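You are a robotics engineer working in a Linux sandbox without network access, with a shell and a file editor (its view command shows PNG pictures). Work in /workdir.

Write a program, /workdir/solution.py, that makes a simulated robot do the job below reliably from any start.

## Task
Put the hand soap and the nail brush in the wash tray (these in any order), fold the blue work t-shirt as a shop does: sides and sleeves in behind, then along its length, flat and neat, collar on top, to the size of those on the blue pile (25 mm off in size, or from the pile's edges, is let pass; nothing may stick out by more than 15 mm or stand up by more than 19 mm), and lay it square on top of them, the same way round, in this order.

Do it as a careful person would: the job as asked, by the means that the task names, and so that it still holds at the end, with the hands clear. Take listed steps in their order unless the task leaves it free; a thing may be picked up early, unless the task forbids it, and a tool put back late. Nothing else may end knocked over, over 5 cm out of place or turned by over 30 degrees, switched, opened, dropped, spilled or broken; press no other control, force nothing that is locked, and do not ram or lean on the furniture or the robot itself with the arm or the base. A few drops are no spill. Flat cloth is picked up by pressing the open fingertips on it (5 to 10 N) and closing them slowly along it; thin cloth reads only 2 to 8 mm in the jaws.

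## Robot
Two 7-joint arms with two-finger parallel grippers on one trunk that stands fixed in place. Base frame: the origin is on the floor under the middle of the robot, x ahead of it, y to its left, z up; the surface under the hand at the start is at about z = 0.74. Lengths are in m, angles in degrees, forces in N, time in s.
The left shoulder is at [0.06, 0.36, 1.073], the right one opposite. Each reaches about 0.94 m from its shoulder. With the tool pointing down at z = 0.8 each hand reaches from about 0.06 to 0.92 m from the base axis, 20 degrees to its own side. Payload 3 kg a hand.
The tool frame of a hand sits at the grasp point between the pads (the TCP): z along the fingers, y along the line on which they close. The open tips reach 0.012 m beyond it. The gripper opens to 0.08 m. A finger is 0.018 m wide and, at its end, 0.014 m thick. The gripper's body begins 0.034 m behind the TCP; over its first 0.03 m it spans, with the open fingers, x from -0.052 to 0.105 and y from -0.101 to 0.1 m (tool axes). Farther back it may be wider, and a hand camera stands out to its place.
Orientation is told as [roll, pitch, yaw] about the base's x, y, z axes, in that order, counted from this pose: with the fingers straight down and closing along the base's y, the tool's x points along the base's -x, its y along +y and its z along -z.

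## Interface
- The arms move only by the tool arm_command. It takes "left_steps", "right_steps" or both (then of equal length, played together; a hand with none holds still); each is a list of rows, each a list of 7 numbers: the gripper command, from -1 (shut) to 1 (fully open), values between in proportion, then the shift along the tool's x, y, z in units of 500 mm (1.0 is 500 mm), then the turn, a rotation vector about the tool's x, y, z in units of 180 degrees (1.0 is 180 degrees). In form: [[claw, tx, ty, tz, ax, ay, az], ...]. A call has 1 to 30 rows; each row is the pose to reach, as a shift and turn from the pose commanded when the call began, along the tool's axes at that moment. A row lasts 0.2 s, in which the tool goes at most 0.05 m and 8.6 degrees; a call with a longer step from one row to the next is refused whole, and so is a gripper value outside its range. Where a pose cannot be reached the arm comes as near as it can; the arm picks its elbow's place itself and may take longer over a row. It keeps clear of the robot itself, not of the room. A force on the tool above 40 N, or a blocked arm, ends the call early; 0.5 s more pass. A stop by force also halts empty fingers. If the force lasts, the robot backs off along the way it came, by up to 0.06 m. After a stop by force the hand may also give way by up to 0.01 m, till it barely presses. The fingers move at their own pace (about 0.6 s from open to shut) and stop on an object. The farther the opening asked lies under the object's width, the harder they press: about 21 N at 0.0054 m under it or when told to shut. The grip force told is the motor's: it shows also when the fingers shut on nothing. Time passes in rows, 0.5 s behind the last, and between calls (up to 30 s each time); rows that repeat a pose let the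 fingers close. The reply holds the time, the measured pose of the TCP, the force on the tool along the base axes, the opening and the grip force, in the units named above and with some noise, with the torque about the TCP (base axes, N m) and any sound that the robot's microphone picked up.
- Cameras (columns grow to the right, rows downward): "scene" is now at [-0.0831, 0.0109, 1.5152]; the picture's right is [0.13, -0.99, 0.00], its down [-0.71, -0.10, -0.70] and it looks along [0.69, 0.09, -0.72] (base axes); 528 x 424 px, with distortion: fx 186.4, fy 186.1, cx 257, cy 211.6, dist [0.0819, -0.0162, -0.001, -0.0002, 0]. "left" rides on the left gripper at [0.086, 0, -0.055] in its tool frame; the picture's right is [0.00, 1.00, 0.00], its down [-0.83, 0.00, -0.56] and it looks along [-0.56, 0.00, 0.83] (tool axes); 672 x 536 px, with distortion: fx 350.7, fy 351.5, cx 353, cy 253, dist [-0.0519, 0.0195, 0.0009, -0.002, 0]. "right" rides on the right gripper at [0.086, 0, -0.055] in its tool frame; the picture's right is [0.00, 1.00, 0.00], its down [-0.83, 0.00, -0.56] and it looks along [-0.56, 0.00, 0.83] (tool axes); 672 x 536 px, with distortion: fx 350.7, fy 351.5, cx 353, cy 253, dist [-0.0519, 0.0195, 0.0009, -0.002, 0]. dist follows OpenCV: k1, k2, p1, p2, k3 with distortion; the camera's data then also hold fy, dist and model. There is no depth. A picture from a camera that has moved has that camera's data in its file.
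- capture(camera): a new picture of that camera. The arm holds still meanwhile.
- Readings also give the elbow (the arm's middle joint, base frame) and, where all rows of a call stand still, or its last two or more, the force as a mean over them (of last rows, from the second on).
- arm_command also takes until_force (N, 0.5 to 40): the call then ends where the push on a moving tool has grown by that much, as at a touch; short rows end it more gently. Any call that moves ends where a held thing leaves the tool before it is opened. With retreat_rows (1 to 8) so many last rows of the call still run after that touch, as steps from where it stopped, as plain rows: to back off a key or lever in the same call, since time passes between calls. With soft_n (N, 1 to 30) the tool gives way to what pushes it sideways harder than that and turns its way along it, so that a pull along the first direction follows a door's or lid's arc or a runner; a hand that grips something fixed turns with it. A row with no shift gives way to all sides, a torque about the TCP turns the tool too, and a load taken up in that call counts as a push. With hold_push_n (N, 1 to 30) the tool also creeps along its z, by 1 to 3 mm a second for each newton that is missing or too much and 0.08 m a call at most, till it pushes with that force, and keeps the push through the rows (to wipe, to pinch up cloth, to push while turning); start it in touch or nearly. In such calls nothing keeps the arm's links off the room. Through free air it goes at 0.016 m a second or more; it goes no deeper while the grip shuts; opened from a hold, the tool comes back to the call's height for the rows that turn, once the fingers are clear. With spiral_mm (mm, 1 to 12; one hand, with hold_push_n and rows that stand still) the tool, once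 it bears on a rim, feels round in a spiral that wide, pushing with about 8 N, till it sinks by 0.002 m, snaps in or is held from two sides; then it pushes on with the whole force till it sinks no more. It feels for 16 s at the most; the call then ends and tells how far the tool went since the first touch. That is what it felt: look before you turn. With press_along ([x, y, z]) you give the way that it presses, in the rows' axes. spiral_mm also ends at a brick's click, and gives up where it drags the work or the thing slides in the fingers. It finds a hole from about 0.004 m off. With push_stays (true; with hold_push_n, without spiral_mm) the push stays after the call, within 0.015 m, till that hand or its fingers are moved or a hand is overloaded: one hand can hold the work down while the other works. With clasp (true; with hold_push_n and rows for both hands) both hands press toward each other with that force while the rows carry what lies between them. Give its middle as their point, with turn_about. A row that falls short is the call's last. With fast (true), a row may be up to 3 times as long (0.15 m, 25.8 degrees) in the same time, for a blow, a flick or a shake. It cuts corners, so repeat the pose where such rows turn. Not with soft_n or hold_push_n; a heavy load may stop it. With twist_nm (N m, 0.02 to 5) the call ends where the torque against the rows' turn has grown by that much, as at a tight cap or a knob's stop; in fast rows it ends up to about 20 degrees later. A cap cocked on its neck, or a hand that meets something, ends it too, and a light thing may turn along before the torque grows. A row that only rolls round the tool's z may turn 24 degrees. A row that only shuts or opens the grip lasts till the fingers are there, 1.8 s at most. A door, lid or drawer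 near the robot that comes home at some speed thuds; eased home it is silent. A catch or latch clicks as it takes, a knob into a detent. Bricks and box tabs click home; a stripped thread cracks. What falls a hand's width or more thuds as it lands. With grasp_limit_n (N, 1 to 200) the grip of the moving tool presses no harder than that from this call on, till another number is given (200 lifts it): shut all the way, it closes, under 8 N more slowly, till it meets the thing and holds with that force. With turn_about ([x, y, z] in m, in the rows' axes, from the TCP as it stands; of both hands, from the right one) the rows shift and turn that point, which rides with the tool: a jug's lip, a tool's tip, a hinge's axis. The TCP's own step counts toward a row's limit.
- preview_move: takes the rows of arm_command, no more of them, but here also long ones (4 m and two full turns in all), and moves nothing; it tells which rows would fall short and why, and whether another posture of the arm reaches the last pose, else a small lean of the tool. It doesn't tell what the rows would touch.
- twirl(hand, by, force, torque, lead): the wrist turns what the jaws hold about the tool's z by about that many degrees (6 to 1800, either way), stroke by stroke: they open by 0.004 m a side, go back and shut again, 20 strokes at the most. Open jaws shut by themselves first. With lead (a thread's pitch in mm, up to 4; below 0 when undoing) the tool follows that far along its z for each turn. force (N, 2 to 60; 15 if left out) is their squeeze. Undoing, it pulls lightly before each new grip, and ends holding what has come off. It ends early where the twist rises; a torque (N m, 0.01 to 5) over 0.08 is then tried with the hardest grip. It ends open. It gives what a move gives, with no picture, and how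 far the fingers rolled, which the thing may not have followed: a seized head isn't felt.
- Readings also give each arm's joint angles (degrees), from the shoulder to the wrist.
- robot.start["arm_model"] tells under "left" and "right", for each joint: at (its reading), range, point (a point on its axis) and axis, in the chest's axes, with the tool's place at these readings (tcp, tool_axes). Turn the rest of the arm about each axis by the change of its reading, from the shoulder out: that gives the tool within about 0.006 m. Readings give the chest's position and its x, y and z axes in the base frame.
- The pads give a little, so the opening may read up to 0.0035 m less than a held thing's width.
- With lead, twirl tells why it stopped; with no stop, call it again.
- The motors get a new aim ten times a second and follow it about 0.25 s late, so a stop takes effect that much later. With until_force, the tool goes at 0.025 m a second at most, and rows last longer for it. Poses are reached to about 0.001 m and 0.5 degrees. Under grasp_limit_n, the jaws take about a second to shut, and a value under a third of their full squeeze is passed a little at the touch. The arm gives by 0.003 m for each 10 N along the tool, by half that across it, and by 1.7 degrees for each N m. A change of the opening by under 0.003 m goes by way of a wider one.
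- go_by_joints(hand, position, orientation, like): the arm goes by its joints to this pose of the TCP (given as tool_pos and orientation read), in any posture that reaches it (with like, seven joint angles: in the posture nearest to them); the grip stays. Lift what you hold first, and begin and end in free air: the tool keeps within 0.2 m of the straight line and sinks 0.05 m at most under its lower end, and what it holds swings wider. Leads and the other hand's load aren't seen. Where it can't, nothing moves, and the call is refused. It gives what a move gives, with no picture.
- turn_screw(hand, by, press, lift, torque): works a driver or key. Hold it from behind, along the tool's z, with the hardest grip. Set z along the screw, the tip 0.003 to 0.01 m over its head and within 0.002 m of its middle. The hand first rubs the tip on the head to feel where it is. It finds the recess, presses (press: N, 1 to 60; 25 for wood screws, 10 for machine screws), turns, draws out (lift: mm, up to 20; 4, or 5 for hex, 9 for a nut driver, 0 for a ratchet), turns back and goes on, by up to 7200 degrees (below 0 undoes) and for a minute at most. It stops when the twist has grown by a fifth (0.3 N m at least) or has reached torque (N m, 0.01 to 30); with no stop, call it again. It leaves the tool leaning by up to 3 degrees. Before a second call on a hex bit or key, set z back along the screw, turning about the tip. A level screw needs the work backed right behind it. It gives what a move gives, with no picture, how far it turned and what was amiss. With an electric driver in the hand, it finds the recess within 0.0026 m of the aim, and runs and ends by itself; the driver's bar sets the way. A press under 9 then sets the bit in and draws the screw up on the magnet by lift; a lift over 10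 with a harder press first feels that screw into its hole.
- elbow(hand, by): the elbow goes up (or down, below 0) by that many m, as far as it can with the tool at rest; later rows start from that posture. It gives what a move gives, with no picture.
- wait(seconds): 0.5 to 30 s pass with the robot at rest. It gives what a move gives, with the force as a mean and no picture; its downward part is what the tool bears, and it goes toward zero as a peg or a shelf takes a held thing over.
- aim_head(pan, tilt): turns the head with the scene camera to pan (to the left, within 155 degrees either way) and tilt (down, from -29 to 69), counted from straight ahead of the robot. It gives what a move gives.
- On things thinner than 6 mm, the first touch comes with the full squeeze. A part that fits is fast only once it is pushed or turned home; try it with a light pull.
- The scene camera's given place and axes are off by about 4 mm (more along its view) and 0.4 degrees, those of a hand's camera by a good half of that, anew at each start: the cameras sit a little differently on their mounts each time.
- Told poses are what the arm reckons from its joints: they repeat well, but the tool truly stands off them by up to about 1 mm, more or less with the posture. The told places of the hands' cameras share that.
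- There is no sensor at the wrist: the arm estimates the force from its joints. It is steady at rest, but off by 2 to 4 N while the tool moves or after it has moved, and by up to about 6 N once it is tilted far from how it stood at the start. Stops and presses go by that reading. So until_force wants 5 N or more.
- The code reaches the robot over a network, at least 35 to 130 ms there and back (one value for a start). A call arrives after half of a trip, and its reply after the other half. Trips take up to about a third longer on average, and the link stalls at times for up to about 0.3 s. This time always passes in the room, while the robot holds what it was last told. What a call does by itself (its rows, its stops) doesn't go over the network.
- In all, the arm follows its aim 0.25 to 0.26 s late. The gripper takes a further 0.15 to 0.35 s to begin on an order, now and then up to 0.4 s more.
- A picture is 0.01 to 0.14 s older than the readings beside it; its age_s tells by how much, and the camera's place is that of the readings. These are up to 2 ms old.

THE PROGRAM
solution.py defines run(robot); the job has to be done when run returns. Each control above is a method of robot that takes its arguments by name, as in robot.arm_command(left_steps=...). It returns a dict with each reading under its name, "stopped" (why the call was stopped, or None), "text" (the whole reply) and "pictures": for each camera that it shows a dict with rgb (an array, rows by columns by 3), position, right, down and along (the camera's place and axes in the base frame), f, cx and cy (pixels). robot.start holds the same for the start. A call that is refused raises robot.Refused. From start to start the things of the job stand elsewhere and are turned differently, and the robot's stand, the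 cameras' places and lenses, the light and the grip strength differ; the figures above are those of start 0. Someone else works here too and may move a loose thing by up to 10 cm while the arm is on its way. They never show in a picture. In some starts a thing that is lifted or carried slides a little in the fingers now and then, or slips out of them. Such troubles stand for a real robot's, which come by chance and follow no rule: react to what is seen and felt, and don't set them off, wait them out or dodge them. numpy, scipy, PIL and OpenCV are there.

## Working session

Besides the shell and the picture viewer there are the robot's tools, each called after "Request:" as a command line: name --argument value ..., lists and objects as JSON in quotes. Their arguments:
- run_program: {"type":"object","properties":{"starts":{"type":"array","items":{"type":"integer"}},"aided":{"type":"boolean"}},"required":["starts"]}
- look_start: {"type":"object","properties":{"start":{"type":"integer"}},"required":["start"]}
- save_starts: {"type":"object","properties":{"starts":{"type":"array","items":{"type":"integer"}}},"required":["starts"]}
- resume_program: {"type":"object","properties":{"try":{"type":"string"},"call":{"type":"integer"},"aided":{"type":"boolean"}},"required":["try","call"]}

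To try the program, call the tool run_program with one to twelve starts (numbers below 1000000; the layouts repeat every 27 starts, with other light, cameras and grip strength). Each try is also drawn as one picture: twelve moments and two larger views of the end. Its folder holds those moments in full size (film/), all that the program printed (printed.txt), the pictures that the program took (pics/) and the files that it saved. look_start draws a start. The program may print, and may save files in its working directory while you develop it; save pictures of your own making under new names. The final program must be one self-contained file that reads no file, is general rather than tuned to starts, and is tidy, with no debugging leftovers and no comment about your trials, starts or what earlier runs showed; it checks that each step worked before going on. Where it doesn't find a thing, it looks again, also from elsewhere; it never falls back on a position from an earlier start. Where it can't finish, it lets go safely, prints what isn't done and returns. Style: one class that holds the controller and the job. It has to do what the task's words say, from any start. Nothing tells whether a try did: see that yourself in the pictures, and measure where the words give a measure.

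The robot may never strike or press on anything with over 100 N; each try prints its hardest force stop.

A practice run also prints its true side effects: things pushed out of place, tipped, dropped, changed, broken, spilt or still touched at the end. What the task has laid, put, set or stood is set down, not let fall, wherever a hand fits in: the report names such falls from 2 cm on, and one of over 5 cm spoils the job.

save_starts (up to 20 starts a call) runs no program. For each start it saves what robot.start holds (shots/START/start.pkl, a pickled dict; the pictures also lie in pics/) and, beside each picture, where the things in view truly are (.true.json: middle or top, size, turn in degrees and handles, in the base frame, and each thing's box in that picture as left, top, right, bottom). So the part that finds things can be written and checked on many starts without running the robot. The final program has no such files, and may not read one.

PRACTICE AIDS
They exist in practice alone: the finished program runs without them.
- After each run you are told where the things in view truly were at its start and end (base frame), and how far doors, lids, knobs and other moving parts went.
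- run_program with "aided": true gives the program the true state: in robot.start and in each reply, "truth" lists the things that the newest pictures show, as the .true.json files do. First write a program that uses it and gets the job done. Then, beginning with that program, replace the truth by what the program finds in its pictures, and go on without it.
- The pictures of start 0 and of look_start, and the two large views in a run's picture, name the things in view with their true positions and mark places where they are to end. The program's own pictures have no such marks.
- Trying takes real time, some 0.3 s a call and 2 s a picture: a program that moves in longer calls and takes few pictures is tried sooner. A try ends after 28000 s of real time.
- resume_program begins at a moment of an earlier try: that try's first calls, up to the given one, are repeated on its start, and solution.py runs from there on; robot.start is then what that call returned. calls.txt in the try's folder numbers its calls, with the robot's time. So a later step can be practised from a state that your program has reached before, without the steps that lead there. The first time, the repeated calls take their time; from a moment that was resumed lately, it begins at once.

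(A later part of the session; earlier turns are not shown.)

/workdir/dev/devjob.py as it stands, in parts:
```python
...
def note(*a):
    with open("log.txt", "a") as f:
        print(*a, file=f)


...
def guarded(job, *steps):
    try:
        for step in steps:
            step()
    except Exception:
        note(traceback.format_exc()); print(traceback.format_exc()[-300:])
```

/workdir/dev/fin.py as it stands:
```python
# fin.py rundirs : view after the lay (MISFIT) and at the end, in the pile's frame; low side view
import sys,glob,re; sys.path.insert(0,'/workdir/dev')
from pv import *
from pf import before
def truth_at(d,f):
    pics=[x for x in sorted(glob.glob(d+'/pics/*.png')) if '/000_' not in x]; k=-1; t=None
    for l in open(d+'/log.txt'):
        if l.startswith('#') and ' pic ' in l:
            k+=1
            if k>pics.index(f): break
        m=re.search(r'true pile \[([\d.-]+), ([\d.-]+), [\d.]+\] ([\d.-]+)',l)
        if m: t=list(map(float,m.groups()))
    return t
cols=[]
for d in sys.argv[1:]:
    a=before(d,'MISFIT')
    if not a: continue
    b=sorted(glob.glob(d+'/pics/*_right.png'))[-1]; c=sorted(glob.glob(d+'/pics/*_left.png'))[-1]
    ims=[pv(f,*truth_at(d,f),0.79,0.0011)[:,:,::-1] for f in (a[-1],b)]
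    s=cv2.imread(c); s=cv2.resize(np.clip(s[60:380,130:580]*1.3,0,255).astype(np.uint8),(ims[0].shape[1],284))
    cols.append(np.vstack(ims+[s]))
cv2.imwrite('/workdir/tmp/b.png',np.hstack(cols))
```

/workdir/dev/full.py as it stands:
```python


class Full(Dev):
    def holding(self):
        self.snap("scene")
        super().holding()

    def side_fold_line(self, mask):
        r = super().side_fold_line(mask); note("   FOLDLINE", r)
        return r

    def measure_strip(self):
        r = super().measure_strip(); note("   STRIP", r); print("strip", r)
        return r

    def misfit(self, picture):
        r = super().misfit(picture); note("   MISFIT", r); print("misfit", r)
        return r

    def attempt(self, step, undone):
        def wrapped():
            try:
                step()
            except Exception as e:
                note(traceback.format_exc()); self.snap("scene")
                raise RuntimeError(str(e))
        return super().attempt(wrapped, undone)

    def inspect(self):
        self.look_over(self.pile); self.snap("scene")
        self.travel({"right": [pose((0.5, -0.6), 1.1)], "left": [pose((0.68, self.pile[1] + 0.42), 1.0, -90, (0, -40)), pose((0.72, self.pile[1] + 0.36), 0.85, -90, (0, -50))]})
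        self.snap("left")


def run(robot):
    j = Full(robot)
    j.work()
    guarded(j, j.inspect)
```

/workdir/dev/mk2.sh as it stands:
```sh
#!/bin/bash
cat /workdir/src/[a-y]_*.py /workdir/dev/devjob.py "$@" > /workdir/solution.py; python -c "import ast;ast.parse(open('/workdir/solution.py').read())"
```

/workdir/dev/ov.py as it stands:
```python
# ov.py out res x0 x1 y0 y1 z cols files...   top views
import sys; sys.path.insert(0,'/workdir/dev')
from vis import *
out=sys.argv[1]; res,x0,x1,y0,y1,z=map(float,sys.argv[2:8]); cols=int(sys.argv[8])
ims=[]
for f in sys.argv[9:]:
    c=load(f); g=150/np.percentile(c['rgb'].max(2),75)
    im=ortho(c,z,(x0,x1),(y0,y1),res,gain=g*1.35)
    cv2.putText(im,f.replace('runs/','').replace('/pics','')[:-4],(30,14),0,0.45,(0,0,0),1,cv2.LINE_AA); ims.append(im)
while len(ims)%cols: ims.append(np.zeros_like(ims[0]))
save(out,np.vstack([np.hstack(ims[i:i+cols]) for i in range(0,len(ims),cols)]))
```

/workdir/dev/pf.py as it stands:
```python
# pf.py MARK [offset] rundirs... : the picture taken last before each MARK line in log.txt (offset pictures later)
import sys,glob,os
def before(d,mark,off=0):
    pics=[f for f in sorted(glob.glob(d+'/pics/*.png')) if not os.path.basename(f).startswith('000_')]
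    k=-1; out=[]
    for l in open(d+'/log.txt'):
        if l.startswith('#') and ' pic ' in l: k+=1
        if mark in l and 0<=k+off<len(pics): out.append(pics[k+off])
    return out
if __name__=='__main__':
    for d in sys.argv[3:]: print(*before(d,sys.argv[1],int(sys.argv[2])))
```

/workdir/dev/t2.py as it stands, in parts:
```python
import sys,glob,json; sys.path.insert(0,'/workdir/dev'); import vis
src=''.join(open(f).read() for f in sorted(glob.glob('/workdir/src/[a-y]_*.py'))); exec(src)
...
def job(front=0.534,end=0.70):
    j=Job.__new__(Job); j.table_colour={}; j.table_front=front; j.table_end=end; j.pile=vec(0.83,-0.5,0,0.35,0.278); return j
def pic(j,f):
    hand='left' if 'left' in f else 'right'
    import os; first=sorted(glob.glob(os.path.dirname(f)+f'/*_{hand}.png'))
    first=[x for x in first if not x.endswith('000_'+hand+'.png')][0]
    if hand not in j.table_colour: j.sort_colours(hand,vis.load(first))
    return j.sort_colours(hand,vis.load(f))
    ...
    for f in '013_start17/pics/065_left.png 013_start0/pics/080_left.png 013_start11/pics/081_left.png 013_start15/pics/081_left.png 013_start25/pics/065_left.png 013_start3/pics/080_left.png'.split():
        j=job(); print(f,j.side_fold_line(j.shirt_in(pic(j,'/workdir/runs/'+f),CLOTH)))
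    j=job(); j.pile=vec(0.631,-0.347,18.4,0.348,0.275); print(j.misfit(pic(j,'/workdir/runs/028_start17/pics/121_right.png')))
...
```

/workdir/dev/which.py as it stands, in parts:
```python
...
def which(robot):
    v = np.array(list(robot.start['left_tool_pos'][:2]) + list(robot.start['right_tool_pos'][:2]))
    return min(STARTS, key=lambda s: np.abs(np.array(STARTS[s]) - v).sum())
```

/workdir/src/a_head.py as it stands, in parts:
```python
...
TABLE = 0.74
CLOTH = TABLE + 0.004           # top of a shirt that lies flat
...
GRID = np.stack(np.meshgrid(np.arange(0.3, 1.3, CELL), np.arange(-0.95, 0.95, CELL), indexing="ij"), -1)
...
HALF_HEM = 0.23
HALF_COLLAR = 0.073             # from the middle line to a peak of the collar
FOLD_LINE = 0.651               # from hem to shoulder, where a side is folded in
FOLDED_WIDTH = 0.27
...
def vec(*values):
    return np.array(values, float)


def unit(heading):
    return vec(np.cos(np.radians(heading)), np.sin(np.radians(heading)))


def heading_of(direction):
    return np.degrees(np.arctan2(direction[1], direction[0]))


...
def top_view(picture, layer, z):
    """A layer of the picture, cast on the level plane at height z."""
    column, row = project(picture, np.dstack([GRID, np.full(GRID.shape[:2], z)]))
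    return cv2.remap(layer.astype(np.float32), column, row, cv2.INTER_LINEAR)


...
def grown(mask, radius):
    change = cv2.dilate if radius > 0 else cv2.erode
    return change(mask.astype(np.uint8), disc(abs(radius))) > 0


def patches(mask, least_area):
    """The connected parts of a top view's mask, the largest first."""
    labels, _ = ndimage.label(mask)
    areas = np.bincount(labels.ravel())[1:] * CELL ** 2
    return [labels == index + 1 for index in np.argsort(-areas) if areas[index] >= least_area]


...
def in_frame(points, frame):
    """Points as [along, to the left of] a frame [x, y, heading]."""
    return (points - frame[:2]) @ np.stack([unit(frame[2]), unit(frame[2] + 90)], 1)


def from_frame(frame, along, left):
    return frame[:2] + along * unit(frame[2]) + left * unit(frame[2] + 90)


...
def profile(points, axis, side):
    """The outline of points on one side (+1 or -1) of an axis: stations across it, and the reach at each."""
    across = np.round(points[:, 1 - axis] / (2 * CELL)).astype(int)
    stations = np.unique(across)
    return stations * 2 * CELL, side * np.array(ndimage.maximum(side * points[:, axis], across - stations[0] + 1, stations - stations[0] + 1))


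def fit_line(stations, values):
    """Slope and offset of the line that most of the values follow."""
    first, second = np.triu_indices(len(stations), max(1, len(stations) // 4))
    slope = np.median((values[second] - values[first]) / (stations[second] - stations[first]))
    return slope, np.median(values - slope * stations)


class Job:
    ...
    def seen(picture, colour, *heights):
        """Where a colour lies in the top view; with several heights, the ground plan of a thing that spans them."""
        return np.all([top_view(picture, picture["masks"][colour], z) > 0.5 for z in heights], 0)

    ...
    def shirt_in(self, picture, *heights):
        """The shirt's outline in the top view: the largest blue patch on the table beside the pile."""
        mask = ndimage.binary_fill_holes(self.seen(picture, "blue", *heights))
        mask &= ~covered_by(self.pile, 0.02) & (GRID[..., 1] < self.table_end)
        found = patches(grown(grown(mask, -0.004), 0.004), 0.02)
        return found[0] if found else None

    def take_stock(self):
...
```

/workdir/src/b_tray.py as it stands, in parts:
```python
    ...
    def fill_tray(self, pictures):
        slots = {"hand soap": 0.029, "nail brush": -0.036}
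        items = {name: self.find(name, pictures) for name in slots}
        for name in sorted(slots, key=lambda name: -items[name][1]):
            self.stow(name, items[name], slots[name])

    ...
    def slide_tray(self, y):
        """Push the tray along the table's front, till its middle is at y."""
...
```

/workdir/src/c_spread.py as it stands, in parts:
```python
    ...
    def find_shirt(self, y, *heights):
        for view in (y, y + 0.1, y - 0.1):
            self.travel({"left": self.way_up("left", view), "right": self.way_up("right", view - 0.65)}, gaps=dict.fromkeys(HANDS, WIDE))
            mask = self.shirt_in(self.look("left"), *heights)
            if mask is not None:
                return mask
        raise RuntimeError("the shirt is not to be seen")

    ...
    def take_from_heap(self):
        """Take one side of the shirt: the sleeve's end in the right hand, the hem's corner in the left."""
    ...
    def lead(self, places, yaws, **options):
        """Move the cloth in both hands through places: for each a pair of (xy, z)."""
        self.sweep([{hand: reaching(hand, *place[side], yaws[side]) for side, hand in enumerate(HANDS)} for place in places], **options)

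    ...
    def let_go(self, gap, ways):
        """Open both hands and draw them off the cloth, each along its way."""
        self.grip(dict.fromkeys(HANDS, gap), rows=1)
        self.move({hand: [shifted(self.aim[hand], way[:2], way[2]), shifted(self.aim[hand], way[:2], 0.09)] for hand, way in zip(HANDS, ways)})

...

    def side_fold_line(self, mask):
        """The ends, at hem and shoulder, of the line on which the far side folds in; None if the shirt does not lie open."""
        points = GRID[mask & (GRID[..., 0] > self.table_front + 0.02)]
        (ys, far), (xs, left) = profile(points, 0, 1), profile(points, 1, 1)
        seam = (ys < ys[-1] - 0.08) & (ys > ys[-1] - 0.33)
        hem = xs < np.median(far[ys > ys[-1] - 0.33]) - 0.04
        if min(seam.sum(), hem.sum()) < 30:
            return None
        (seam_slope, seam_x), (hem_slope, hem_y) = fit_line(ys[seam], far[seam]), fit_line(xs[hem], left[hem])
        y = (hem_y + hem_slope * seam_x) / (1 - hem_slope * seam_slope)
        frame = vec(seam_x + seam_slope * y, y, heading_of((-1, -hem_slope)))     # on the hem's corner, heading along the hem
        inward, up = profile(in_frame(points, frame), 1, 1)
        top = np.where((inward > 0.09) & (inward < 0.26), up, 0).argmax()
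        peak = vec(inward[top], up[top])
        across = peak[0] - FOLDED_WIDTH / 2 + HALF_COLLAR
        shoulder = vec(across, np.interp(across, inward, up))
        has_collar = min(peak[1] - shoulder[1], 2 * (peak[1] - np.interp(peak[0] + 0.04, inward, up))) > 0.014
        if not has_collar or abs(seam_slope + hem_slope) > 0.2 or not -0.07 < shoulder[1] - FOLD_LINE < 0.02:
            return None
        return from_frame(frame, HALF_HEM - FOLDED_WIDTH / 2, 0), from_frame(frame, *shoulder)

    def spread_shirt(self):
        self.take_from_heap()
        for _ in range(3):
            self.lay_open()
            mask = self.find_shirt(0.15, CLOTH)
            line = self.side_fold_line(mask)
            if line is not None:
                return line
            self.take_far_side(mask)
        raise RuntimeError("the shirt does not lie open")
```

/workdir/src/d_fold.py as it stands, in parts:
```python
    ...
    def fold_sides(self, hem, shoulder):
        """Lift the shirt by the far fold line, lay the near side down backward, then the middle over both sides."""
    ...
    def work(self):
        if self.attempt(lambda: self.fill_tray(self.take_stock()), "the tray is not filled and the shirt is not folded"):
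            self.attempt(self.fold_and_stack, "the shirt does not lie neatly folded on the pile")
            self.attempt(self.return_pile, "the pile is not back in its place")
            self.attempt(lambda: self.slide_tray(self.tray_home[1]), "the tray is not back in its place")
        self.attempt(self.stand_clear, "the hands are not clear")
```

```bash
cd /workdir; cut -c1-400 dev/which.py; head -c 900 dev/r11.py
```

```text
STARTS = {0: (0.465, 0.245, 0.623, -0.306), 1: (0.617, 0.253, 0.526, -0.303), 2: (0.602, 0.261, 0.539, -0.216), 3: (0.509, 0.238, 0.496, -0.217), 4: (0.501, 0.215, 0.485, -0.294), 5: (0.525, 0.171, 0.517, -0.202), 6: (0.585, 0.184, 0.524, -0.249), 7: (0.644, 0.163, 0.517, -0.297), 8: (0.617, 0.261, 0.612, -0.336), 9: (0.584, 0.246, 0.571, -0.321), 10: (0.645, 0.228, 0.53, -0.285), 11: (0.515, 0.22
def which(robot):
    v = np.array(list(robot.start['left_tool_pos'][:2]) + list(robot.start['right_tool_pos'][:2]))
    return min(STARTS, key=lambda s: np.abs(np.array(STARTS[s]) - v).sum())

def run(robot):
    j = Dev(robot)
    def spots(y, inset, z=0.0):
        return {"left": pose((0.868 - inset, y + 0.30), CLOTH + TIP + z, -180), "right": pose((0.565 + inset, y), CLOTH + TIP + z, 0)}
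    def trial(name, S, push, steps, first=WIDE):
        j.travel({h: [shifted(s, z=0.05), shifted(s, z=0.012)] for h, s in S.items()}, gaps=dict.fromkeys(S, first))
        j.move({h: [shifted(s, z=0.001 - push * 0.00035)] for h, s in S.items()}, speed=0.05, rest=2)
        F = [j.state[h + "_force"][2] for h in S]
        base = {h: shifted(s, z=0.001 - push * 0.00035) for h, s in S.items()}
        j.aim.update(base)
        j.play({h: [(shifted(base[h], z=0.0002 * (k % 2)), g) for k, g in enumerate(list(np.linspace(first, 0, steps + 1)[1:]) + [0] * 4)] for h in S})
        o1 = [j.opening(h) for h in S]
        j.move({h: [shifted(s, z=0.03)] for h, s in S.items()}, rest=1)
        pr
```

```bash
cd /workdir; cat > dev/t3.py <<'EOF'
import sys; sys.path.insert(0,'/workdir/dev')
from t2 import *
from pf import before
fs=['/workdir/runs/'+f for f in '013_start17/pics/065_left.png 013_start0/pics/080_left.png 013_start25/pics/065_left.png 013_start3/pics/080_left.png'.split()]
for s in (1,26,7,4,25,13,19,22): fs+=before(f'/workdir/runs/029_start{s}','FOLDLINE')
import matplotlib
EOF
cat > dev/t3.py <<'EOF'
import sys; sys.path.insert(0,'/workdir/dev')
from t2 import *
from pf import before
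fs=['/workdir/runs/'+f for f in '013_start17/pics/065_left.png 013_start0/pics/080_left.png 013_start25/pics/065_left.png 013_start3/pics/080_left.png'.split()]
for s in (1,26,7,4,25,13,19,22): fs+=before(f'/workdir/runs/029_start{s}','FOLDLINE')
for f in fs:
    j=job(); p=pic(j,f); mask=j.shirt_in(p,CLOTH)
    points = GRID[mask & (GRID[..., 0] > j.table_front + 0.02)]
    (ys, far), (xs, left) = profile(points, 0, 1), profile(points, 1, 1)
    seam = (ys < ys[-1] - 0.08) & (ys > ys[-1] - 0.3)
    hem = xs < np.median(far[ys > ys[-1] - 0.33]) - 0.04
    (ss, sx), (hs, hy) = fit_line(ys[seam], far[seam]), fit_line(xs[hem], left[hem])
    y=(hy+hs*sx)/(1-hs*ss); fr=vec(sx+ss*y,y,heading_of((-ss,-1)))
    loc=in_frame(points,fr); inw,up=profile(loc*(1,-1),0,1)
    # logo
    rgb=p['rgb'].astype(np.float32); red=top_view(p,cv2.GaussianBlur(rgb[...,1],(0,0),0.7),CLOTH)
    inner=grown(mask,-0.012); base=np.median(red[inner]); w=inner&(red>1.55*base)&~j.seen(p,'blue',CLOTH)&(GRID[...,0]>0.545)
    w=patches(grown(w,0.004),0.0005)[0]&w
    L=in_frame(GRID[w],fr)*(1,-1)
    print(f[14:26],'seam %.2f hem %.2f'%(ss,hs),'logo u %.3f in %.3f'%(np.median(L[:,0]),np.percentile(L[:,1],1)),np.interp(np.arange(0.08,0.27,0.02),inw,up))
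EOF
python dev/t3.py
```

```text
013_start17/ seam 0.17 hem -0.13 logo u 0.464 in 0.168 [0.606 0.614 0.621 0.629 0.646 0.641 0.636 0.632 0.633 0.634]
013_start0/p seam 0.10 hem -0.10 logo u 0.468 in 0.170 [0.609 0.617 0.623 0.631 0.637 0.655 0.647 0.641 0.637 0.637]
013_start25/ seam 0.12 hem -0.16 logo u 0.457 in 0.165 [0.585 0.592 0.6   0.607 0.613 0.628 0.624 0.616 0.613 0.52 ]
013_start3/p seam 0.07 hem -0.10 logo u 0.448 in 0.179 [0.59  0.599 0.607 0.612 0.617 0.623 0.636 0.625 0.619 0.616]
029_start1/p seam 0.08 hem -0.11 logo u 0.465 in 0.161 [0.576 0.588 0.597 0.607 0.615 0.626 0.618 0.613 0.611 0.612]
029_start26/ seam 0.06 hem -0.08 logo u 0.457 in 0.161 [0.559 0.57  0.584 0.593 0.602 0.615 0.606 0.611 0.617 0.62 ]
029_start7/p seam 0.01 hem -0.07 logo u 0.441 in 0.185 [0.543 0.549 0.555 0.563 0.57  0.578 0.58  0.588 0.581 0.585]
029_start4/p seam 0.03 hem -0.06 logo u 0.462 in 0.155 [0.539 0.549 0.564 0.575 0.583 0.592 0.594 0.601 0.61  0.618]
029_start25/ seam 0.18 hem -0.14 logo u 0.484 in 0.150 [0.55  0.556 0.563 0.567 0.572 0.578 0.579 0.585 0.587 0.594]
029_start25/ seam 0.10 hem -0.11 logo u 0.479 in 0.177 [0.568 0.574 0.582 0.588 0.594 0.598 0.604 0.609 0.611 0.619]
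029_start13/ seam 0.03 hem -0.03 logo u 0.467 in 0.144 [0.515 0.522 0.53  0.537 0.544 0.55  0.555 0.558 0.558 0.561]
029_start19/ seam 0.00 hem -0.06 logo u 0.466 in 0.170 [0.502 0.516 0.528 0.542 0.552 0.56  0.57  0.578 0.574 0.58 ]
029_start22/ seam 0.06 hem -0.07 logo u 0.469 in 0.156 [0.509 0.52  0.531 0.54  0.549 0.556 0.563 0.569 0.57  0.577]
```

```bash
cd /workdir; python - <<'EOF'
import re
s=open('src/c_spread.py').read()
a=s.index("    def side_fold_line"); b=s.index("    def spread_shirt")
s=s[:a]+'''    def side_fold_line(self, mask):
        """The ends, at hem and shoulder, of the line on which the far side folds in; None if the shirt does not lie open."""
        points = GRID[mask & (GRID[..., 0] > self.table_front + 0.02)]
        (ys, far), (xs, left) = profile(points, 0, 1), profile(points, 1, 1)
        seam = (ys < ys[-1] - 0.08) & (ys > ys[-1] - 0.3)
        hem = xs < np.median(far[ys > ys[-1] - 0.3]) - 0.04
        if min(seam.sum(), hem.sum()) < 30:
            return None
        (seam_slope, seam_x), (hem_slope, hem_y) = fit_line(ys[seam], far[seam]), fit_line(xs[hem], left[hem])
        y = (hem_y + hem_slope * seam_x) / (1 - hem_slope * seam_slope)
        corner = vec(seam_x + seam_slope * y, y, heading_of((-seam_slope, -1)))     # heading up the side seam
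        inward, up = profile(in_frame(points, corner) * (1, -1), 0, 1)
        sharpness = up - (np.interp(inward - 0.025, inward, up) + np.interp(inward + 0.025, inward, up)) / 2
        peak = np.where(np.abs(inward - PEAK_FROM_SEAM) < 0.04, sharpness, 0).argmax()
        if sharpness[peak] < 0.005 or abs(seam_slope + hem_slope) > 0.2 or abs(up[peak] - LAID_LENGTH) > 0.035:
            return None
        across = inward[peak] - FOLDED_WIDTH / 2 + HALF_COLLAR
        return corner[:2] + (HALF_HEM - FOLDED_WIDTH / 2) * unit(heading_of((-1, -hem_slope))), from_frame(corner, np.interp(across, inward, up), -across)

'''+s[b:]
open('src/c_spread.py','w').write(s)
s=open('src/a_head.py').read()
s=s.replace("FOLD_LINE = 0.651 ","PEAK_FROM_SEAM = 0.185\nLAID_LENGTH = 0.64              # from the hem to the collar's peaks\nFOLD_LINE = 0.651 ")
open('src/a_head.py','w').write(s)
EOF
cat > dev/t3.py <<'EOF'
import sys; sys.path.insert(0,'/workdir/dev')
from t2 import *
from pf import before
fs=['/workdir/runs/'+f for f in '013_start17/pics/065_left.png 013_start0/pics/080_left.png 013_start25/pics/065_left.png 013_start3/pics/080_left.png 013_start11/pics/081_left.png'.split()]
for s in (1,26,7,4,25,13,19,22): fs+=before(f'/workdir/runs/029_start{s}','FOLDLINE')
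for f in fs:
    j=job(); p=pic(j,f); print(f[14:26],j.side_fold_line(j.shirt_in(p,CLOTH)))
EOF
python dev/t3.py;  awk '/FOLDLINE/{p=1} /STRIP/{if(p) exit} p' runs/029_start1/log.txt | cut -c1-220 | grep -v " q "
```

```text
013_start17/ (array([0.827, 0.403]), array([ 0.715, -0.199]))
013_start0/p (array([0.805, 0.419]), array([ 0.716, -0.199]))
013_start25/ (array([0.779, 0.43 ]), array([ 0.679, -0.166]))
013_start3/p (array([0.797, 0.426]), array([ 0.715, -0.181]))
013_start11/ None
029_start1/p (array([0.791, 0.418]), array([ 0.715, -0.179]))
029_start26/ (array([0.77 , 0.427]), array([ 0.716, -0.152]))
029_start7/p None
029_start4/p None
029_start25/ None
029_start25/ None
029_start13/ None
029_start19/ None
029_start22/ None
   FOLDLINE (array([0.79 , 0.418]), array([ 0.716, -0.179]))
#65 t=128.0 r=685 fold_and_stack>fold_sides  
      l [0.789 0.403 0.872] [-97.  -0.  -0.] op 0.0801 F [-0.6, -2.2, -0.6] 
      r [ 0.719 -0.156  0.873] [83.  0. -0.] op 0.0795 F [0.8, -0.6, 0.5] 
#66 t=129.5 r=689 fold_sides>pinch  
      l [0.789 0.402 0.769] [-97.  -0.  -0.] op 0.0801 F [-0.9, -2.5, -0.1] 
      r [ 0.72  -0.156  0.769] [83.  0. -0.] op 0.0795 F [0.6, -0.5, 0.8] 
#67 t=130.7 r=697 fold_sides>pinch  
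      l [0.789 0.402 0.755] [-97.   0.  -0.] op 0.0801 F [-1.4, -0.3, 4.6] 
      r [ 0.72  -0.157  0.755] [83.  0. -0.] op 0.0795 F [0.5, -0.5, 3.2] 
#68 t=136.3 r=753 pinch>grip  
      l [0.789 0.402 0.755] [-97.   0.  -0.] op 0.0051 F [-2.0, 0.1, 4.2] 
      r [ 0.72  -0.156  0.755] [83.  0. -0.] op 0.0042 F [-1.0, 0.2, 4.2] 
#69 t=140.4 r=802 lead>sweep  
      l [0.69  0.559 1.122] [-90.   0.   0.] op 0.0051 F [0.1, -3.5, -1.3] 
      r [ 0.666 -0.06   1.122] [90.  0. -0.] op 0.0039 F [1.2, 0.3, 0.2] 
#70 pic scene {'own_corners': [[0.736, 0.584, 1.058], [0.647, 0.557, 0.793], [0.702, 0.058, 0.741], [0.686, 0.04, 0.936]], 'neck': [0.681, -0.084, 1.003], 'top_z': 1.141}
#71 t=143.2 r=835 lead>sweep  
      l [0.52  0.56  0.985] [-90.   0.   0.] op 0.0051 F [0.3, -3.9, -1.0] 
      r [ 0.496 -0.06   0.985] [90.  0. -0.] op 0.0039 F [0.2, 1.0, 0.2] 
#72 pic scene {'own_corners': [[0.565, 0.584, 0.922], [0.611, 0.555, 0.742], [0.702, 0.058, 0.741], [0.524, 0.041, 0.799]], 'neck': [0.516, -0.087, 0.867], 'top_z': 1.004}
#73 t=147.1 r=875 lead>sweep  
      l [0.782 0.559 0.762] [-90.   0.   0.] op 0.0051 F [-2.5, -2.5, 1.8] 
      r [ 0.782 -0.061  0.762] [90.  0. -0.] op 0.0039 F [0.1, 1.1, 0.4] 
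#74 pic scene {'own_corners': [[0.77, 0.577, 0.746], [0.637, 0.558, 0.742], [0.722, 0.058, 0.741], [0.634, 0.037, 0.754]], 'neck': [0.677, -0.088, 0.742], 'top_z': 0.781}
      true pile [0.821, -0.409, 0.769] 0.0
#75 t=148.3 r=888 let_go>grip  
      l [0.782 0.559 0.762] [-90.   0.   0.] op 0.0402 F [-1.2, -1.4, 0.9] 
      r [ 0.782 -0.061  0.761] [90.  0. -0.] op 0.0399 F [0.2, -0.9, 0.6] 
#76 t=149.9 r=899 fold_sides>let_go  
      l [0.803 0.558 0.851] [-90.   0.   0.] op 0.0402 F [-0.5, -1.3, -1.4] 
      r [ 0.803 -0.061  0.851] [90. -0. -0.] op 0.0402 F [0.8, -0.3, -0.1] 
#77 t=154.0 r=902 measure_strip>find_shirt  
      l [0.55 0.2  1.25] [-0.  0.  0.] op 0.0801 F [-0.9, -0.6, -2.3] 
      r [ 0.55 -0.45  1.25] [0. 0. 0.] op 0.0801 F [0.3, -0.5, 0.4] 
#78 pic left {'own_corners': [[0.766, 0.571, 0.752], [0.637, 0.558, 0.742], [0.722, 0.06, 0.741], [0.634, 0.038, 0.754]], 'neck': [0.677, -0.083, 0.742], 'top_z': 0.777}
```

```bash
cd /workdir; cat > dev/r12.py <<'EOF'


class X(Full):
    def lay_open(self):
        v = self.variant
        span = (0.53, 0.50, 0.50, 0.51)[v]
        edge, slant, yaws = self.table_front, (0.16, 0.16, 0.16, 0.26)[v], (0, 180)
        right = max(-0.13, self.pile[1] + 0.27)
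        left = right + span
        def hang(x, y, z, dip):
            return (((x, y), z + dip / 2), ((x, y - np.sqrt(span ** 2 - dip ** 2)), z - dip / 2))
        self.lead([(((0.7, 0.25), 1.0), ((0.7, -0.15), 1.1)), hang(0.55, 0.36, 1.33, -0.06)], yaws)
        self.lead([hang(edge - 0.09, left - slant, 1.2, 0), hang(edge - 0.09, left - slant, 1.08, (0.22, 0.22, 0.26, 0.26)[v])], yaws, rest=3)
        dips = ((-0.02,) * 6, (-0.02,) * 6, (0.12, 0.1, 0.06, 0.02, 0, -0.02), (0.06, 0.05, 0.02, 0, -0.02, -0.02))[v]
        self.lead([hang(edge - 0.075, left - slant, TABLE + 0.25, dips[0])], yaws)
        places = []
        for (drawn, slope, rest), dip in zip(((0.26, 70, 0.9), (0.26, 45, 0.7), (0.27, 25, 0.5), (0.30, 10, 0.3), (0.345, 3, 0)), dips[1:]):
            ends = [(edge, CLOTH + 0.004) + (drawn + extra) * unit(slope) for extra in (dip / 2, -dip / 2)]
            places.append([((x, left + y - slant * rest), z) for (x, z), y in zip(ends, (0, -np.sqrt(span ** 2 - dip ** 2)))])
        self.lead(places, yaws)
        self.let_go(0.04, [(0, 0.04, 0.01), (0, -0.04, 0.01)])


def run(robot):
    j = X(robot)
    j.variant = which(robot) % 4
    note("VARIANT", j.variant)
    def go():
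        j.fill_tray(j.take_stock())
        j.slide_tray(min(j.table_end - 0.04, 0.68))
        j.take_from_heap(); j.lay_open()
        line = j.side_fold_line(j.find_shirt(0.15, CLOTH))
        print("variant", j.variant, line)
        if line is not None:
            j.fold_sides(*line); j.measure_strip()
    guarded(j, go)
EOF
sed -i '/^def run(robot):/,$d' dev/full.py; cat > dev/rfull.py <<'EOF'


def run(robot):
    j = Full(robot)
    j.work()
    guarded(j, j.inspect)
EOF
dev/mk2.sh dev/which.py dev/full.py dev/r12.py
```

```text
(no output)
```

Request:
run_program --starts '[8,9,10,11,12,13,14,15,20,21,22,23]' --aided true

```text
start 8: the program ran to its end; ended at 156 s after 80 calls; force stops 0; side effects: wash tray was pushed out of place; picture: runs/030_start8/film.png
truly, at the start (base frame, m): hand soap middle [0.609, -0.075, 0.752], turned -69.0 degrees; wash tray top [0.695, 0.33, 0.744], turned -90.0 degrees; nail brush middle [0.633, -0.225, 0.753], turned -119.0 degrees; blue work t-shirt middle [0.768, -0.025, 0.764], its own corners (two of the hem, then the upper outer ends) [[0.737, 0.15, 0.75], [0.764, 0.064, 0.741], [0.823, 0.102, 0.741], [0.798, 0.021, 0.784]], the middle of its top edge [0.762, 0.011, 0.776], 22% lying open; wash tray middle [0.695, 0.33, 0.751], turned -90.0 degrees; folded blue t-shirt middle [0.776, -0.525, 0.769], turned -78.0 degrees; folded blue t-shirt middle [0.781, -0.526, 0.749], turned -81.0 degrees
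truly, at the end (base frame, m): hand soap middle [0.723, 0.664, 0.756], turned -90.0 degrees; wash tray top [0.695, 0.666, 0.744], turned -90.0 degrees; nail brush middle [0.662, 0.665, 0.757], turned -91.0 degrees; blue work t-shirt middle [0.688, 0.207, 0.748], its own corners (two of the hem, then the upper outer ends) [[0.718, 0.562, 0.742], [0.658, 0.534, 0.741], [0.732, 0.061, 0.741], [0.627, 0.031, 0.754]], the middle of its top edge [0.681, -0.088, 0.742], 47% lying open
variant 0 (array([0.794, 0.416]), array([ 0.711, -0.173]))
strip [  0.681  -0.106 -89.84    0.683   0.26 ]

start 9: the program ran to its end; ended at 126 s after 66 calls; force stops 0; side effects: wash tray was pushed out of place; picture: runs/030_start9/film.png
truly, at the start (base frame, m): hand soap middle [0.613, -0.108, 0.752], turned -87.0 degrees; wash tray top [0.695, 0.33, 0.744], turned -90.0 degrees; nail brush middle [0.612, -0.259, 0.753], turned -103.0 degrees; blue work t-shirt middle [0.768, -0.025, 0.764], its own corners (two of the hem, then the upper outer ends) [[0.737, 0.15, 0.75], [0.764, 0.064, 0.741], [0.823, 0.102, 0.741], [0.798, 0.021, 0.784]], the middle of its top edge [0.762, 0.011, 0.776], 22% lying open; wash tray middle [0.695, 0.33, 0.751], turned -90.0 degrees; folded blue t-shirt middle [0.835, -0.532, 0.769], turned -82.0 degrees; folded blue t-shirt middle [0.839, -0.531, 0.749], turned -84.0 degrees
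truly, at the end (base frame, m): hand soap middle [0.719, 0.649, 0.756], turned -89.0 degrees; wash tray top [0.695, 0.658, 0.744], turned -90.0 degrees; nail brush middle [0.657, 0.657, 0.757], turned -90.0 degrees; blue work t-shirt middle [0.662, 0.057, 0.708], its own corners (two of the hem, then the upper outer ends) [[0.894, 0.38, 0.75], [0.53, 0.398, 0.66], [0.519, -0.076, 0.466], [0.885, -0.089, 0.765]], the middle of its top edge [0.579, -0.198, 0.742], 62% lying open
variant 1 None

start 10: the program ran to its end; ended at 150 s after 79 calls; force stops 0; side effects: wash tray was pushed out of place; picture: runs/030_start10/film.png
truly, at the start (base frame, m): hand soap middle [0.626, -0.198, 0.752], turned -69.0 degrees; wash tray top [0.695, 0.33, 0.744], turned -90.0 degrees; nail brush middle [0.6, -0.3, 0.753], turned -94.0 degrees; blue work t-shirt middle [0.768, -0.025, 0.764], its own corners (two of the hem, then the upper outer ends) [[0.737, 0.15, 0.75], [0.764, 0.064, 0.741], [0.823, 0.102, 0.741], [0.798, 0.021, 0.784]], the middle of its top edge [0.762, 0.011, 0.776], 22% lying open; wash tray middle [0.695, 0.33, 0.751], turned -90.0 degrees; folded blue t-shirt middle [0.8, -0.516, 0.769], turned -84.0 degrees; folded blue t-shirt middle [0.805, -0.518, 0.749], turned -87.0 degrees
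truly, at the end (base frame, m): hand soap middle [0.721, 0.657, 0.756], turned -90.0 degrees; wash tray top [0.696, 0.662, 0.744], turned -90.0 degrees; nail brush middle [0.66, 0.661, 0.757], turned -90.0 degrees; blue work t-shirt middle [0.648, 0.064, 0.704], its own corners (two of the hem, then the upper outer ends) [[0.884, 0.389, 0.745], [0.538, 0.208, 0.687], [0.508, -0.06, 0.445], [0.898, -0.071, 0.763]], the middle of its top edge [0.549, -0.171, 0.743], 55% lying open
variant 2 None

start 11: the program ran to its end; ended at 130 s after 66 calls; force stops 0; side effects: wash tray was pushed out of place; picture: runs/030_start11/film.png
truly, at the start (base frame, m): hand soap middle [0.588, -0.08, 0.752], turned -93.0 degrees; wash tray top [0.695, 0.33, 0.744], turned -90.0 degrees; nail brush middle [0.592, -0.254, 0.753], turned -89.0 degrees; blue work t-shirt middle [0.768, -0.025, 0.764], its own corners (two of the hem, then the upper outer ends) [[0.737, 0.15, 0.75], [0.764, 0.064, 0.741], [0.823, 0.102, 0.741], [0.798, 0.021, 0.784]], the middle of its top edge [0.762, 0.011, 0.776], 22% lying open; wash tray middle [0.695, 0.33, 0.751], turned -90.0 degrees
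truly, at the end (base frame, m): hand soap middle [0.726, 0.661, 0.756], turned -91.0 degrees; wash tray top [0.694, 0.662, 0.744], turned -90.0 degrees; nail brush middle [0.663, 0.66, 0.757], turned -90.0 degrees; blue work t-shirt middle [0.656, 0.063, 0.707], its own corners (two of the hem, then the upper outer ends) [[0.889, 0.394, 0.745], [0.54, 0.248, 0.68], [0.509, -0.056, 0.459], [0.907, -0.077, 0.755]], the middle of its top edge [0.583, -0.23, 0.742], 60% lying open
variant 3 None

start 12: the program ran to its end; ended at 183 s after 93 calls; force stops 0; side effects: wash tray was pushed out of place; picture: runs/030_start12/film.png
truly, at the start (base frame, m): hand soap middle [0.681, -0.228, 0.752], turned -87.0 degrees; wash tray top [0.695, 0.33, 0.744], turned -90.0 degrees; nail brush middle [0.59, -0.306, 0.753], turned -72.0 degrees; blue work t-shirt middle [0.768, -0.025, 0.764], its own corners (two of the hem, then the upper outer ends) [[0.737, 0.15, 0.75], [0.764, 0.064, 0.741], [0.823, 0.102, 0.741], [0.798, 0.021, 0.784]], the middle of its top edge [0.762, 0.011, 0.776], 22% lying open; wash tray middle [0.695, 0.33, 0.751], turned -90.0 degrees; folded blue t-shirt middle [0.853, -0.525, 0.769], turned -104.0 degrees; folded blue t-shirt middle [0.854, -0.529, 0.749], turned -106.0 degrees
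truly, at the end (base frame, m): hand soap middle [0.724, 0.66, 0.756], turned -90.0 degrees; wash tray top [0.696, 0.662, 0.744], turned -90.0 degrees; nail brush middle [0.659, 0.66, 0.757], turned -90.0 degrees; blue work t-shirt middle [0.692, 0.186, 0.748], its own corners (two of the hem, then the upper outer ends) [[0.714, 0.536, 0.744], [0.663, 0.526, 0.741], [0.741, 0.038, 0.747], [0.648, -0.004, 0.747]], the middle of its top edge [0.682, -0.115, 0.742], 50% lying open
variant 0 (array([0.774, 0.417]), array([ 0.732, -0.163]))
strip [  0.684  -0.128 -91.114   0.68    0.266]

start 13: the program ran to its end; ended at 159 s after 80 calls; force stops 0; side effects: wash tray was pushed out of place; picture: runs/030_start13/film.png
truly, at the start (base frame, m): hand soap middle [0.607, -0.181, 0.752], turned -85.0 degrees; wash tray top [0.695, 0.33, 0.744], turned -90.0 degrees; nail brush middle [0.669, -0.236, 0.753], turned -92.0 degrees; blue work t-shirt middle [0.768, -0.025, 0.764], its own corners (two of the hem, then the upper outer ends) [[0.737, 0.15, 0.75], [0.764, 0.064, 0.741], [0.823, 0.102, 0.741], [0.798, 0.021, 0.784]], the middle of its top edge [0.762, 0.011, 0.776], 22% lying open; wash tray middle [0.695, 0.33, 0.751], turned -90.0 degrees
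truly, at the end (base frame, m): hand soap middle [0.723, 0.647, 0.756], turned -90.0 degrees; wash tray top [0.694, 0.655, 0.744], turned -90.0 degrees; nail brush middle [0.654, 0.654, 0.757], turned -90.0 degrees; blue work t-shirt middle [0.7, 0.23, 0.749], its own corners (two of the hem, then the upper outer ends) [[0.721, 0.578, 0.742], [0.648, 0.547, 0.742], [0.708, 0.087, 0.741], [0.675, 0.064, 0.765]], the middle of its top edge [0.693, -0.059, 0.742], 46% lying open
variant 1 (array([0.772, 0.373]), array([ 0.713, -0.193]))
strip [  0.705  -0.081 -88.172   0.659   0.252]

start 14: the program ran to its end; ended at 128 s after 66 calls; force stops 0; side effects: wash tray was pushed out of place; picture: runs/030_start14/film.png
truly, at the start (base frame, m): hand soap middle [0.614, -0.141, 0.752], turned -93.0 degrees; wash tray top [0.695, 0.33, 0.744], turned -90.0 degrees; nail brush middle [0.663, -0.243, 0.753], turned -73.0 degrees; blue work t-shirt middle [0.768, -0.025, 0.764], its own corners (two of the hem, then the upper outer ends) [[0.737, 0.15, 0.75], [0.764, 0.064, 0.741], [0.823, 0.102, 0.741], [0.798, 0.021, 0.784]], the middle of its top edge [0.762, 0.011, 0.776], 22% lying open; wash tray middle [0.695, 0.33, 0.751], turned -90.0 degrees
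truly, at the end (base frame, m): hand soap middle [0.725, 0.658, 0.756], turned -93.0 degrees; wash tray top [0.697, 0.66, 0.744], turned -90.0 degrees; nail brush middle [0.663, 0.658, 0.757], turned -90.0 degrees; blue work t-shirt middle [0.648, 0.063, 0.702], its own corners (two of the hem, then the upper outer ends) [[0.872, 0.395, 0.745], [0.542, 0.204, 0.687], [0.507, -0.061, 0.445], [0.906, -0.066, 0.756]], the middle of its top edge [0.57, -0.229, 0.744], 56% lying open
variant 2 None

start 15: the program ran to its end; ended at 129 s after 66 calls; force stops 0; side effects: wash tray was pushed out of place; picture: runs/030_start15/film.png
truly, at the start (base frame, m): hand soap middle [0.609, -0.152, 0.752], turned -86.0 degrees; wash tray top [0.695, 0.33, 0.744], turned -90.0 degrees; nail brush middle [0.629, -0.276, 0.753], turned -60.0 degrees; blue work t-shirt middle [0.768, -0.025, 0.764], its own corners (two of the hem, then the upper outer ends) [[0.737, 0.15, 0.75], [0.764, 0.064, 0.741], [0.823, 0.102, 0.741], [0.798, 0.021, 0.784]], the middle of its top edge [0.762, 0.011, 0.776], 22% lying open; wash tray middle [0.695, 0.33, 0.751], turned -90.0 degrees
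truly, at the end (base frame, m): hand soap middle [0.721, 0.653, 0.756], turned -90.0 degrees; wash tray top [0.696, 0.657, 0.744], turned -90.0 degrees; nail brush middle [0.658, 0.657, 0.757], turned -90.0 degrees; blue work t-shirt middle [0.656, 0.063, 0.708], its own corners (two of the hem, then the upper outer ends) [[0.893, 0.391, 0.754], [0.541, 0.24, 0.679], [0.499, -0.058, 0.466], [0.919, -0.064, 0.754]], the middle of its top edge [0.586, -0.229, 0.742], 60% lying open
variant 3 None

start 20: the program ran to its end; ended at 185 s after 93 calls; force stops 0; side effects: wash tray was pushed out of place; picture: runs/030_start20/film.png
truly, at the start (base frame, m): hand soap middle [0.702, -0.267, 0.752], turned -94.0 degrees; wash tray top [0.695, 0.33, 0.744], turned -90.0 degrees; nail brush middle [0.605, -0.313, 0.753], turned -93.0 degrees; blue work t-shirt middle [0.768, -0.025, 0.764], its own corners (two of the hem, then the upper outer ends) [[0.737, 0.15, 0.75], [0.764, 0.064, 0.741], [0.823, 0.102, 0.741], [0.798, 0.021, 0.784]], the middle of its top edge [0.762, 0.011, 0.776], 22% lying open; wash tray middle [0.695, 0.33, 0.751], turned -90.0 degrees
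truly, at the end (base frame, m): hand soap middle [0.72, 0.654, 0.756], turned -90.0 degrees; wash tray top [0.694, 0.658, 0.744], turned -90.0 degrees; nail brush middle [0.659, 0.655, 0.757], turned -90.0 degrees; blue work t-shirt middle [0.687, 0.211, 0.747], its own corners (two of the hem, then the upper outer ends) [[0.709, 0.572, 0.742], [0.664, 0.554, 0.741], [0.767, 0.055, 0.741], [0.608, 0.022, 0.746]], the middle of its top edge [0.674, -0.091, 0.742], 48% lying open
variant 0 (array([0.777, 0.418]), array([ 0.716, -0.184]))
strip [  0.681  -0.104 -90.145   0.68    0.236]

start 21: the program ran to its end; ended at 162 s after 80 calls; force stops 0; side effects: wash tray was pushed out of place; picture: runs/030_start21/film.png
truly, at the start (base frame, m): hand soap middle [0.601, -0.145, 0.752], turned -121.0 degrees; wash tray top [0.695, 0.33, 0.744], turned -90.0 degrees; nail brush middle [0.658, -0.279, 0.753], turned -94.0 degrees; blue work t-shirt middle [0.768, -0.025, 0.764], its own corners (two of the hem, then the upper outer ends) [[0.737, 0.15, 0.75], [0.764, 0.064, 0.741], [0.823, 0.102, 0.741], [0.798, 0.021, 0.784]], the middle of its top edge [0.762, 0.011, 0.776], 22% lying open; wash tray middle [0.695, 0.33, 0.751], turned -90.0 degrees; folded blue t-shirt middle [0.828, -0.5, 0.769], turned -95.0 degrees
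truly, at the end (base frame, m): hand soap middle [0.721, 0.655, 0.756], turned -90.0 degrees; wash tray top [0.695, 0.659, 0.744], turned -90.0 degrees; nail brush middle [0.656, 0.658, 0.757], turned -90.0 degrees; blue work t-shirt middle [0.689, 0.223, 0.749], its own corners (two of the hem, then the upper outer ends) [[0.711, 0.578, 0.742], [0.67, 0.545, 0.741], [0.708, 0.063, 0.741], [0.624, 0.044, 0.751]], the middle of its top edge [0.678, -0.07, 0.742], 45% lying open
variant 1 (array([0.781, 0.378]), array([ 0.69, -0.21]))
strip [  0.692  -0.093 -89.246   0.674   0.243]

start 22: the program ran to its end; ended at 127 s after 66 calls; force stops 0; side effects: wash tray was pushed out of place; picture: runs/030_start22/film.png
truly, at the start (base frame, m): hand soap middle [0.615, -0.183, 0.752], turned -90.0 degrees; wash tray top [0.695, 0.33, 0.744], turned -90.0 degrees; nail brush middle [0.586, -0.337, 0.753], turned -103.0 degrees; blue work t-shirt middle [0.768, -0.025, 0.764], its own corners (two of the hem, then the upper outer ends) [[0.737, 0.151, 0.75], [0.764, 0.064, 0.741], [0.823, 0.102, 0.741], [0.798, 0.022, 0.784]], the middle of its top edge [0.762, 0.011, 0.776], 22% lying open; wash tray middle [0.695, 0.33, 0.751], turned -90.0 degrees; folded blue t-shirt middle [0.835, -0.419, 0.769], turned -85.0 degrees; folded blue t-shirt middle [0.84, -0.423, 0.749], turned -88.0 degrees
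truly, at the end (base frame, m): hand soap middle [0.724, 0.651, 0.756], turned -90.0 degrees; wash tray top [0.695, 0.658, 0.744], turned -90.0 degrees; nail brush middle [0.657, 0.656, 0.757], turned -90.0 degrees; blue work t-shirt middle [0.651, 0.063, 0.705], its own corners (two of the hem, then the upper outer ends) [[0.889, 0.379, 0.746], [0.536, 0.208, 0.687], [0.497, -0.05, 0.453], [0.888, -0.088, 0.767]], the middle of its top edge [0.57, -0.222, 0.742], 58% lying open
variant 2 None

start 23: the program ran to its end; ended at 132 s after 66 calls; force stops 0; side effects: wash tray was pushed out of place; picture: runs/030_start23/film.png
truly, at the start (base frame, m): hand soap middle [0.6, -0.197, 0.752], turned -108.0 degrees; wash tray top [0.695, 0.33, 0.744], turned -90.0 degrees; nail brush middle [0.571, -0.304, 0.753], turned -96.0 degrees; blue work t-shirt middle [0.768, -0.025, 0.764], its own corners (two of the hem, then the upper outer ends) [[0.737, 0.15, 0.75], [0.764, 0.064, 0.741], [0.823, 0.102, 0.741], [0.798, 0.021, 0.784]], the middle of its top edge [0.762, 0.011, 0.776], 22% lying open; wash tray middle [0.695, 0.33, 0.751], turned -90.0 degrees
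truly, at the end (base frame, m): hand soap middle [0.72, 0.652, 0.756], turned -90.0 degrees; wash tray top [0.693, 0.656, 0.744], turned -90.0 degrees; nail brush middle [0.652, 0.656, 0.757], turned -90.0 degrees; blue work t-shirt middle [0.65, 0.067, 0.704], its own corners (two of the hem, then the upper outer ends) [[0.884, 0.384, 0.746], [0.538, 0.238, 0.679], [0.499, -0.042, 0.453], [0.898, -0.095, 0.764]], the middle of its top edge [0.567, -0.225, 0.742], 59% lying open
variant 3 None
```

```bash
cd /workdir; fs=$(python dev/pf.py FOLDLINE 0 runs/030_start{8,12,20,9,13,21,10,14,22,11,15,23}); python dev/ov.py tmp/a.png 0.0018 0.47 0.98 -0.32 0.5 0.744 3 $fs; fs=$(python dev/pf.py STRIP 0 runs/030_start{8,12,20,13,21}); python dev/ov.py tmp/b.png 0.0013 0.5 0.88 -0.2 0.66 0.748 2 $fs
```

```text
(no output)
```

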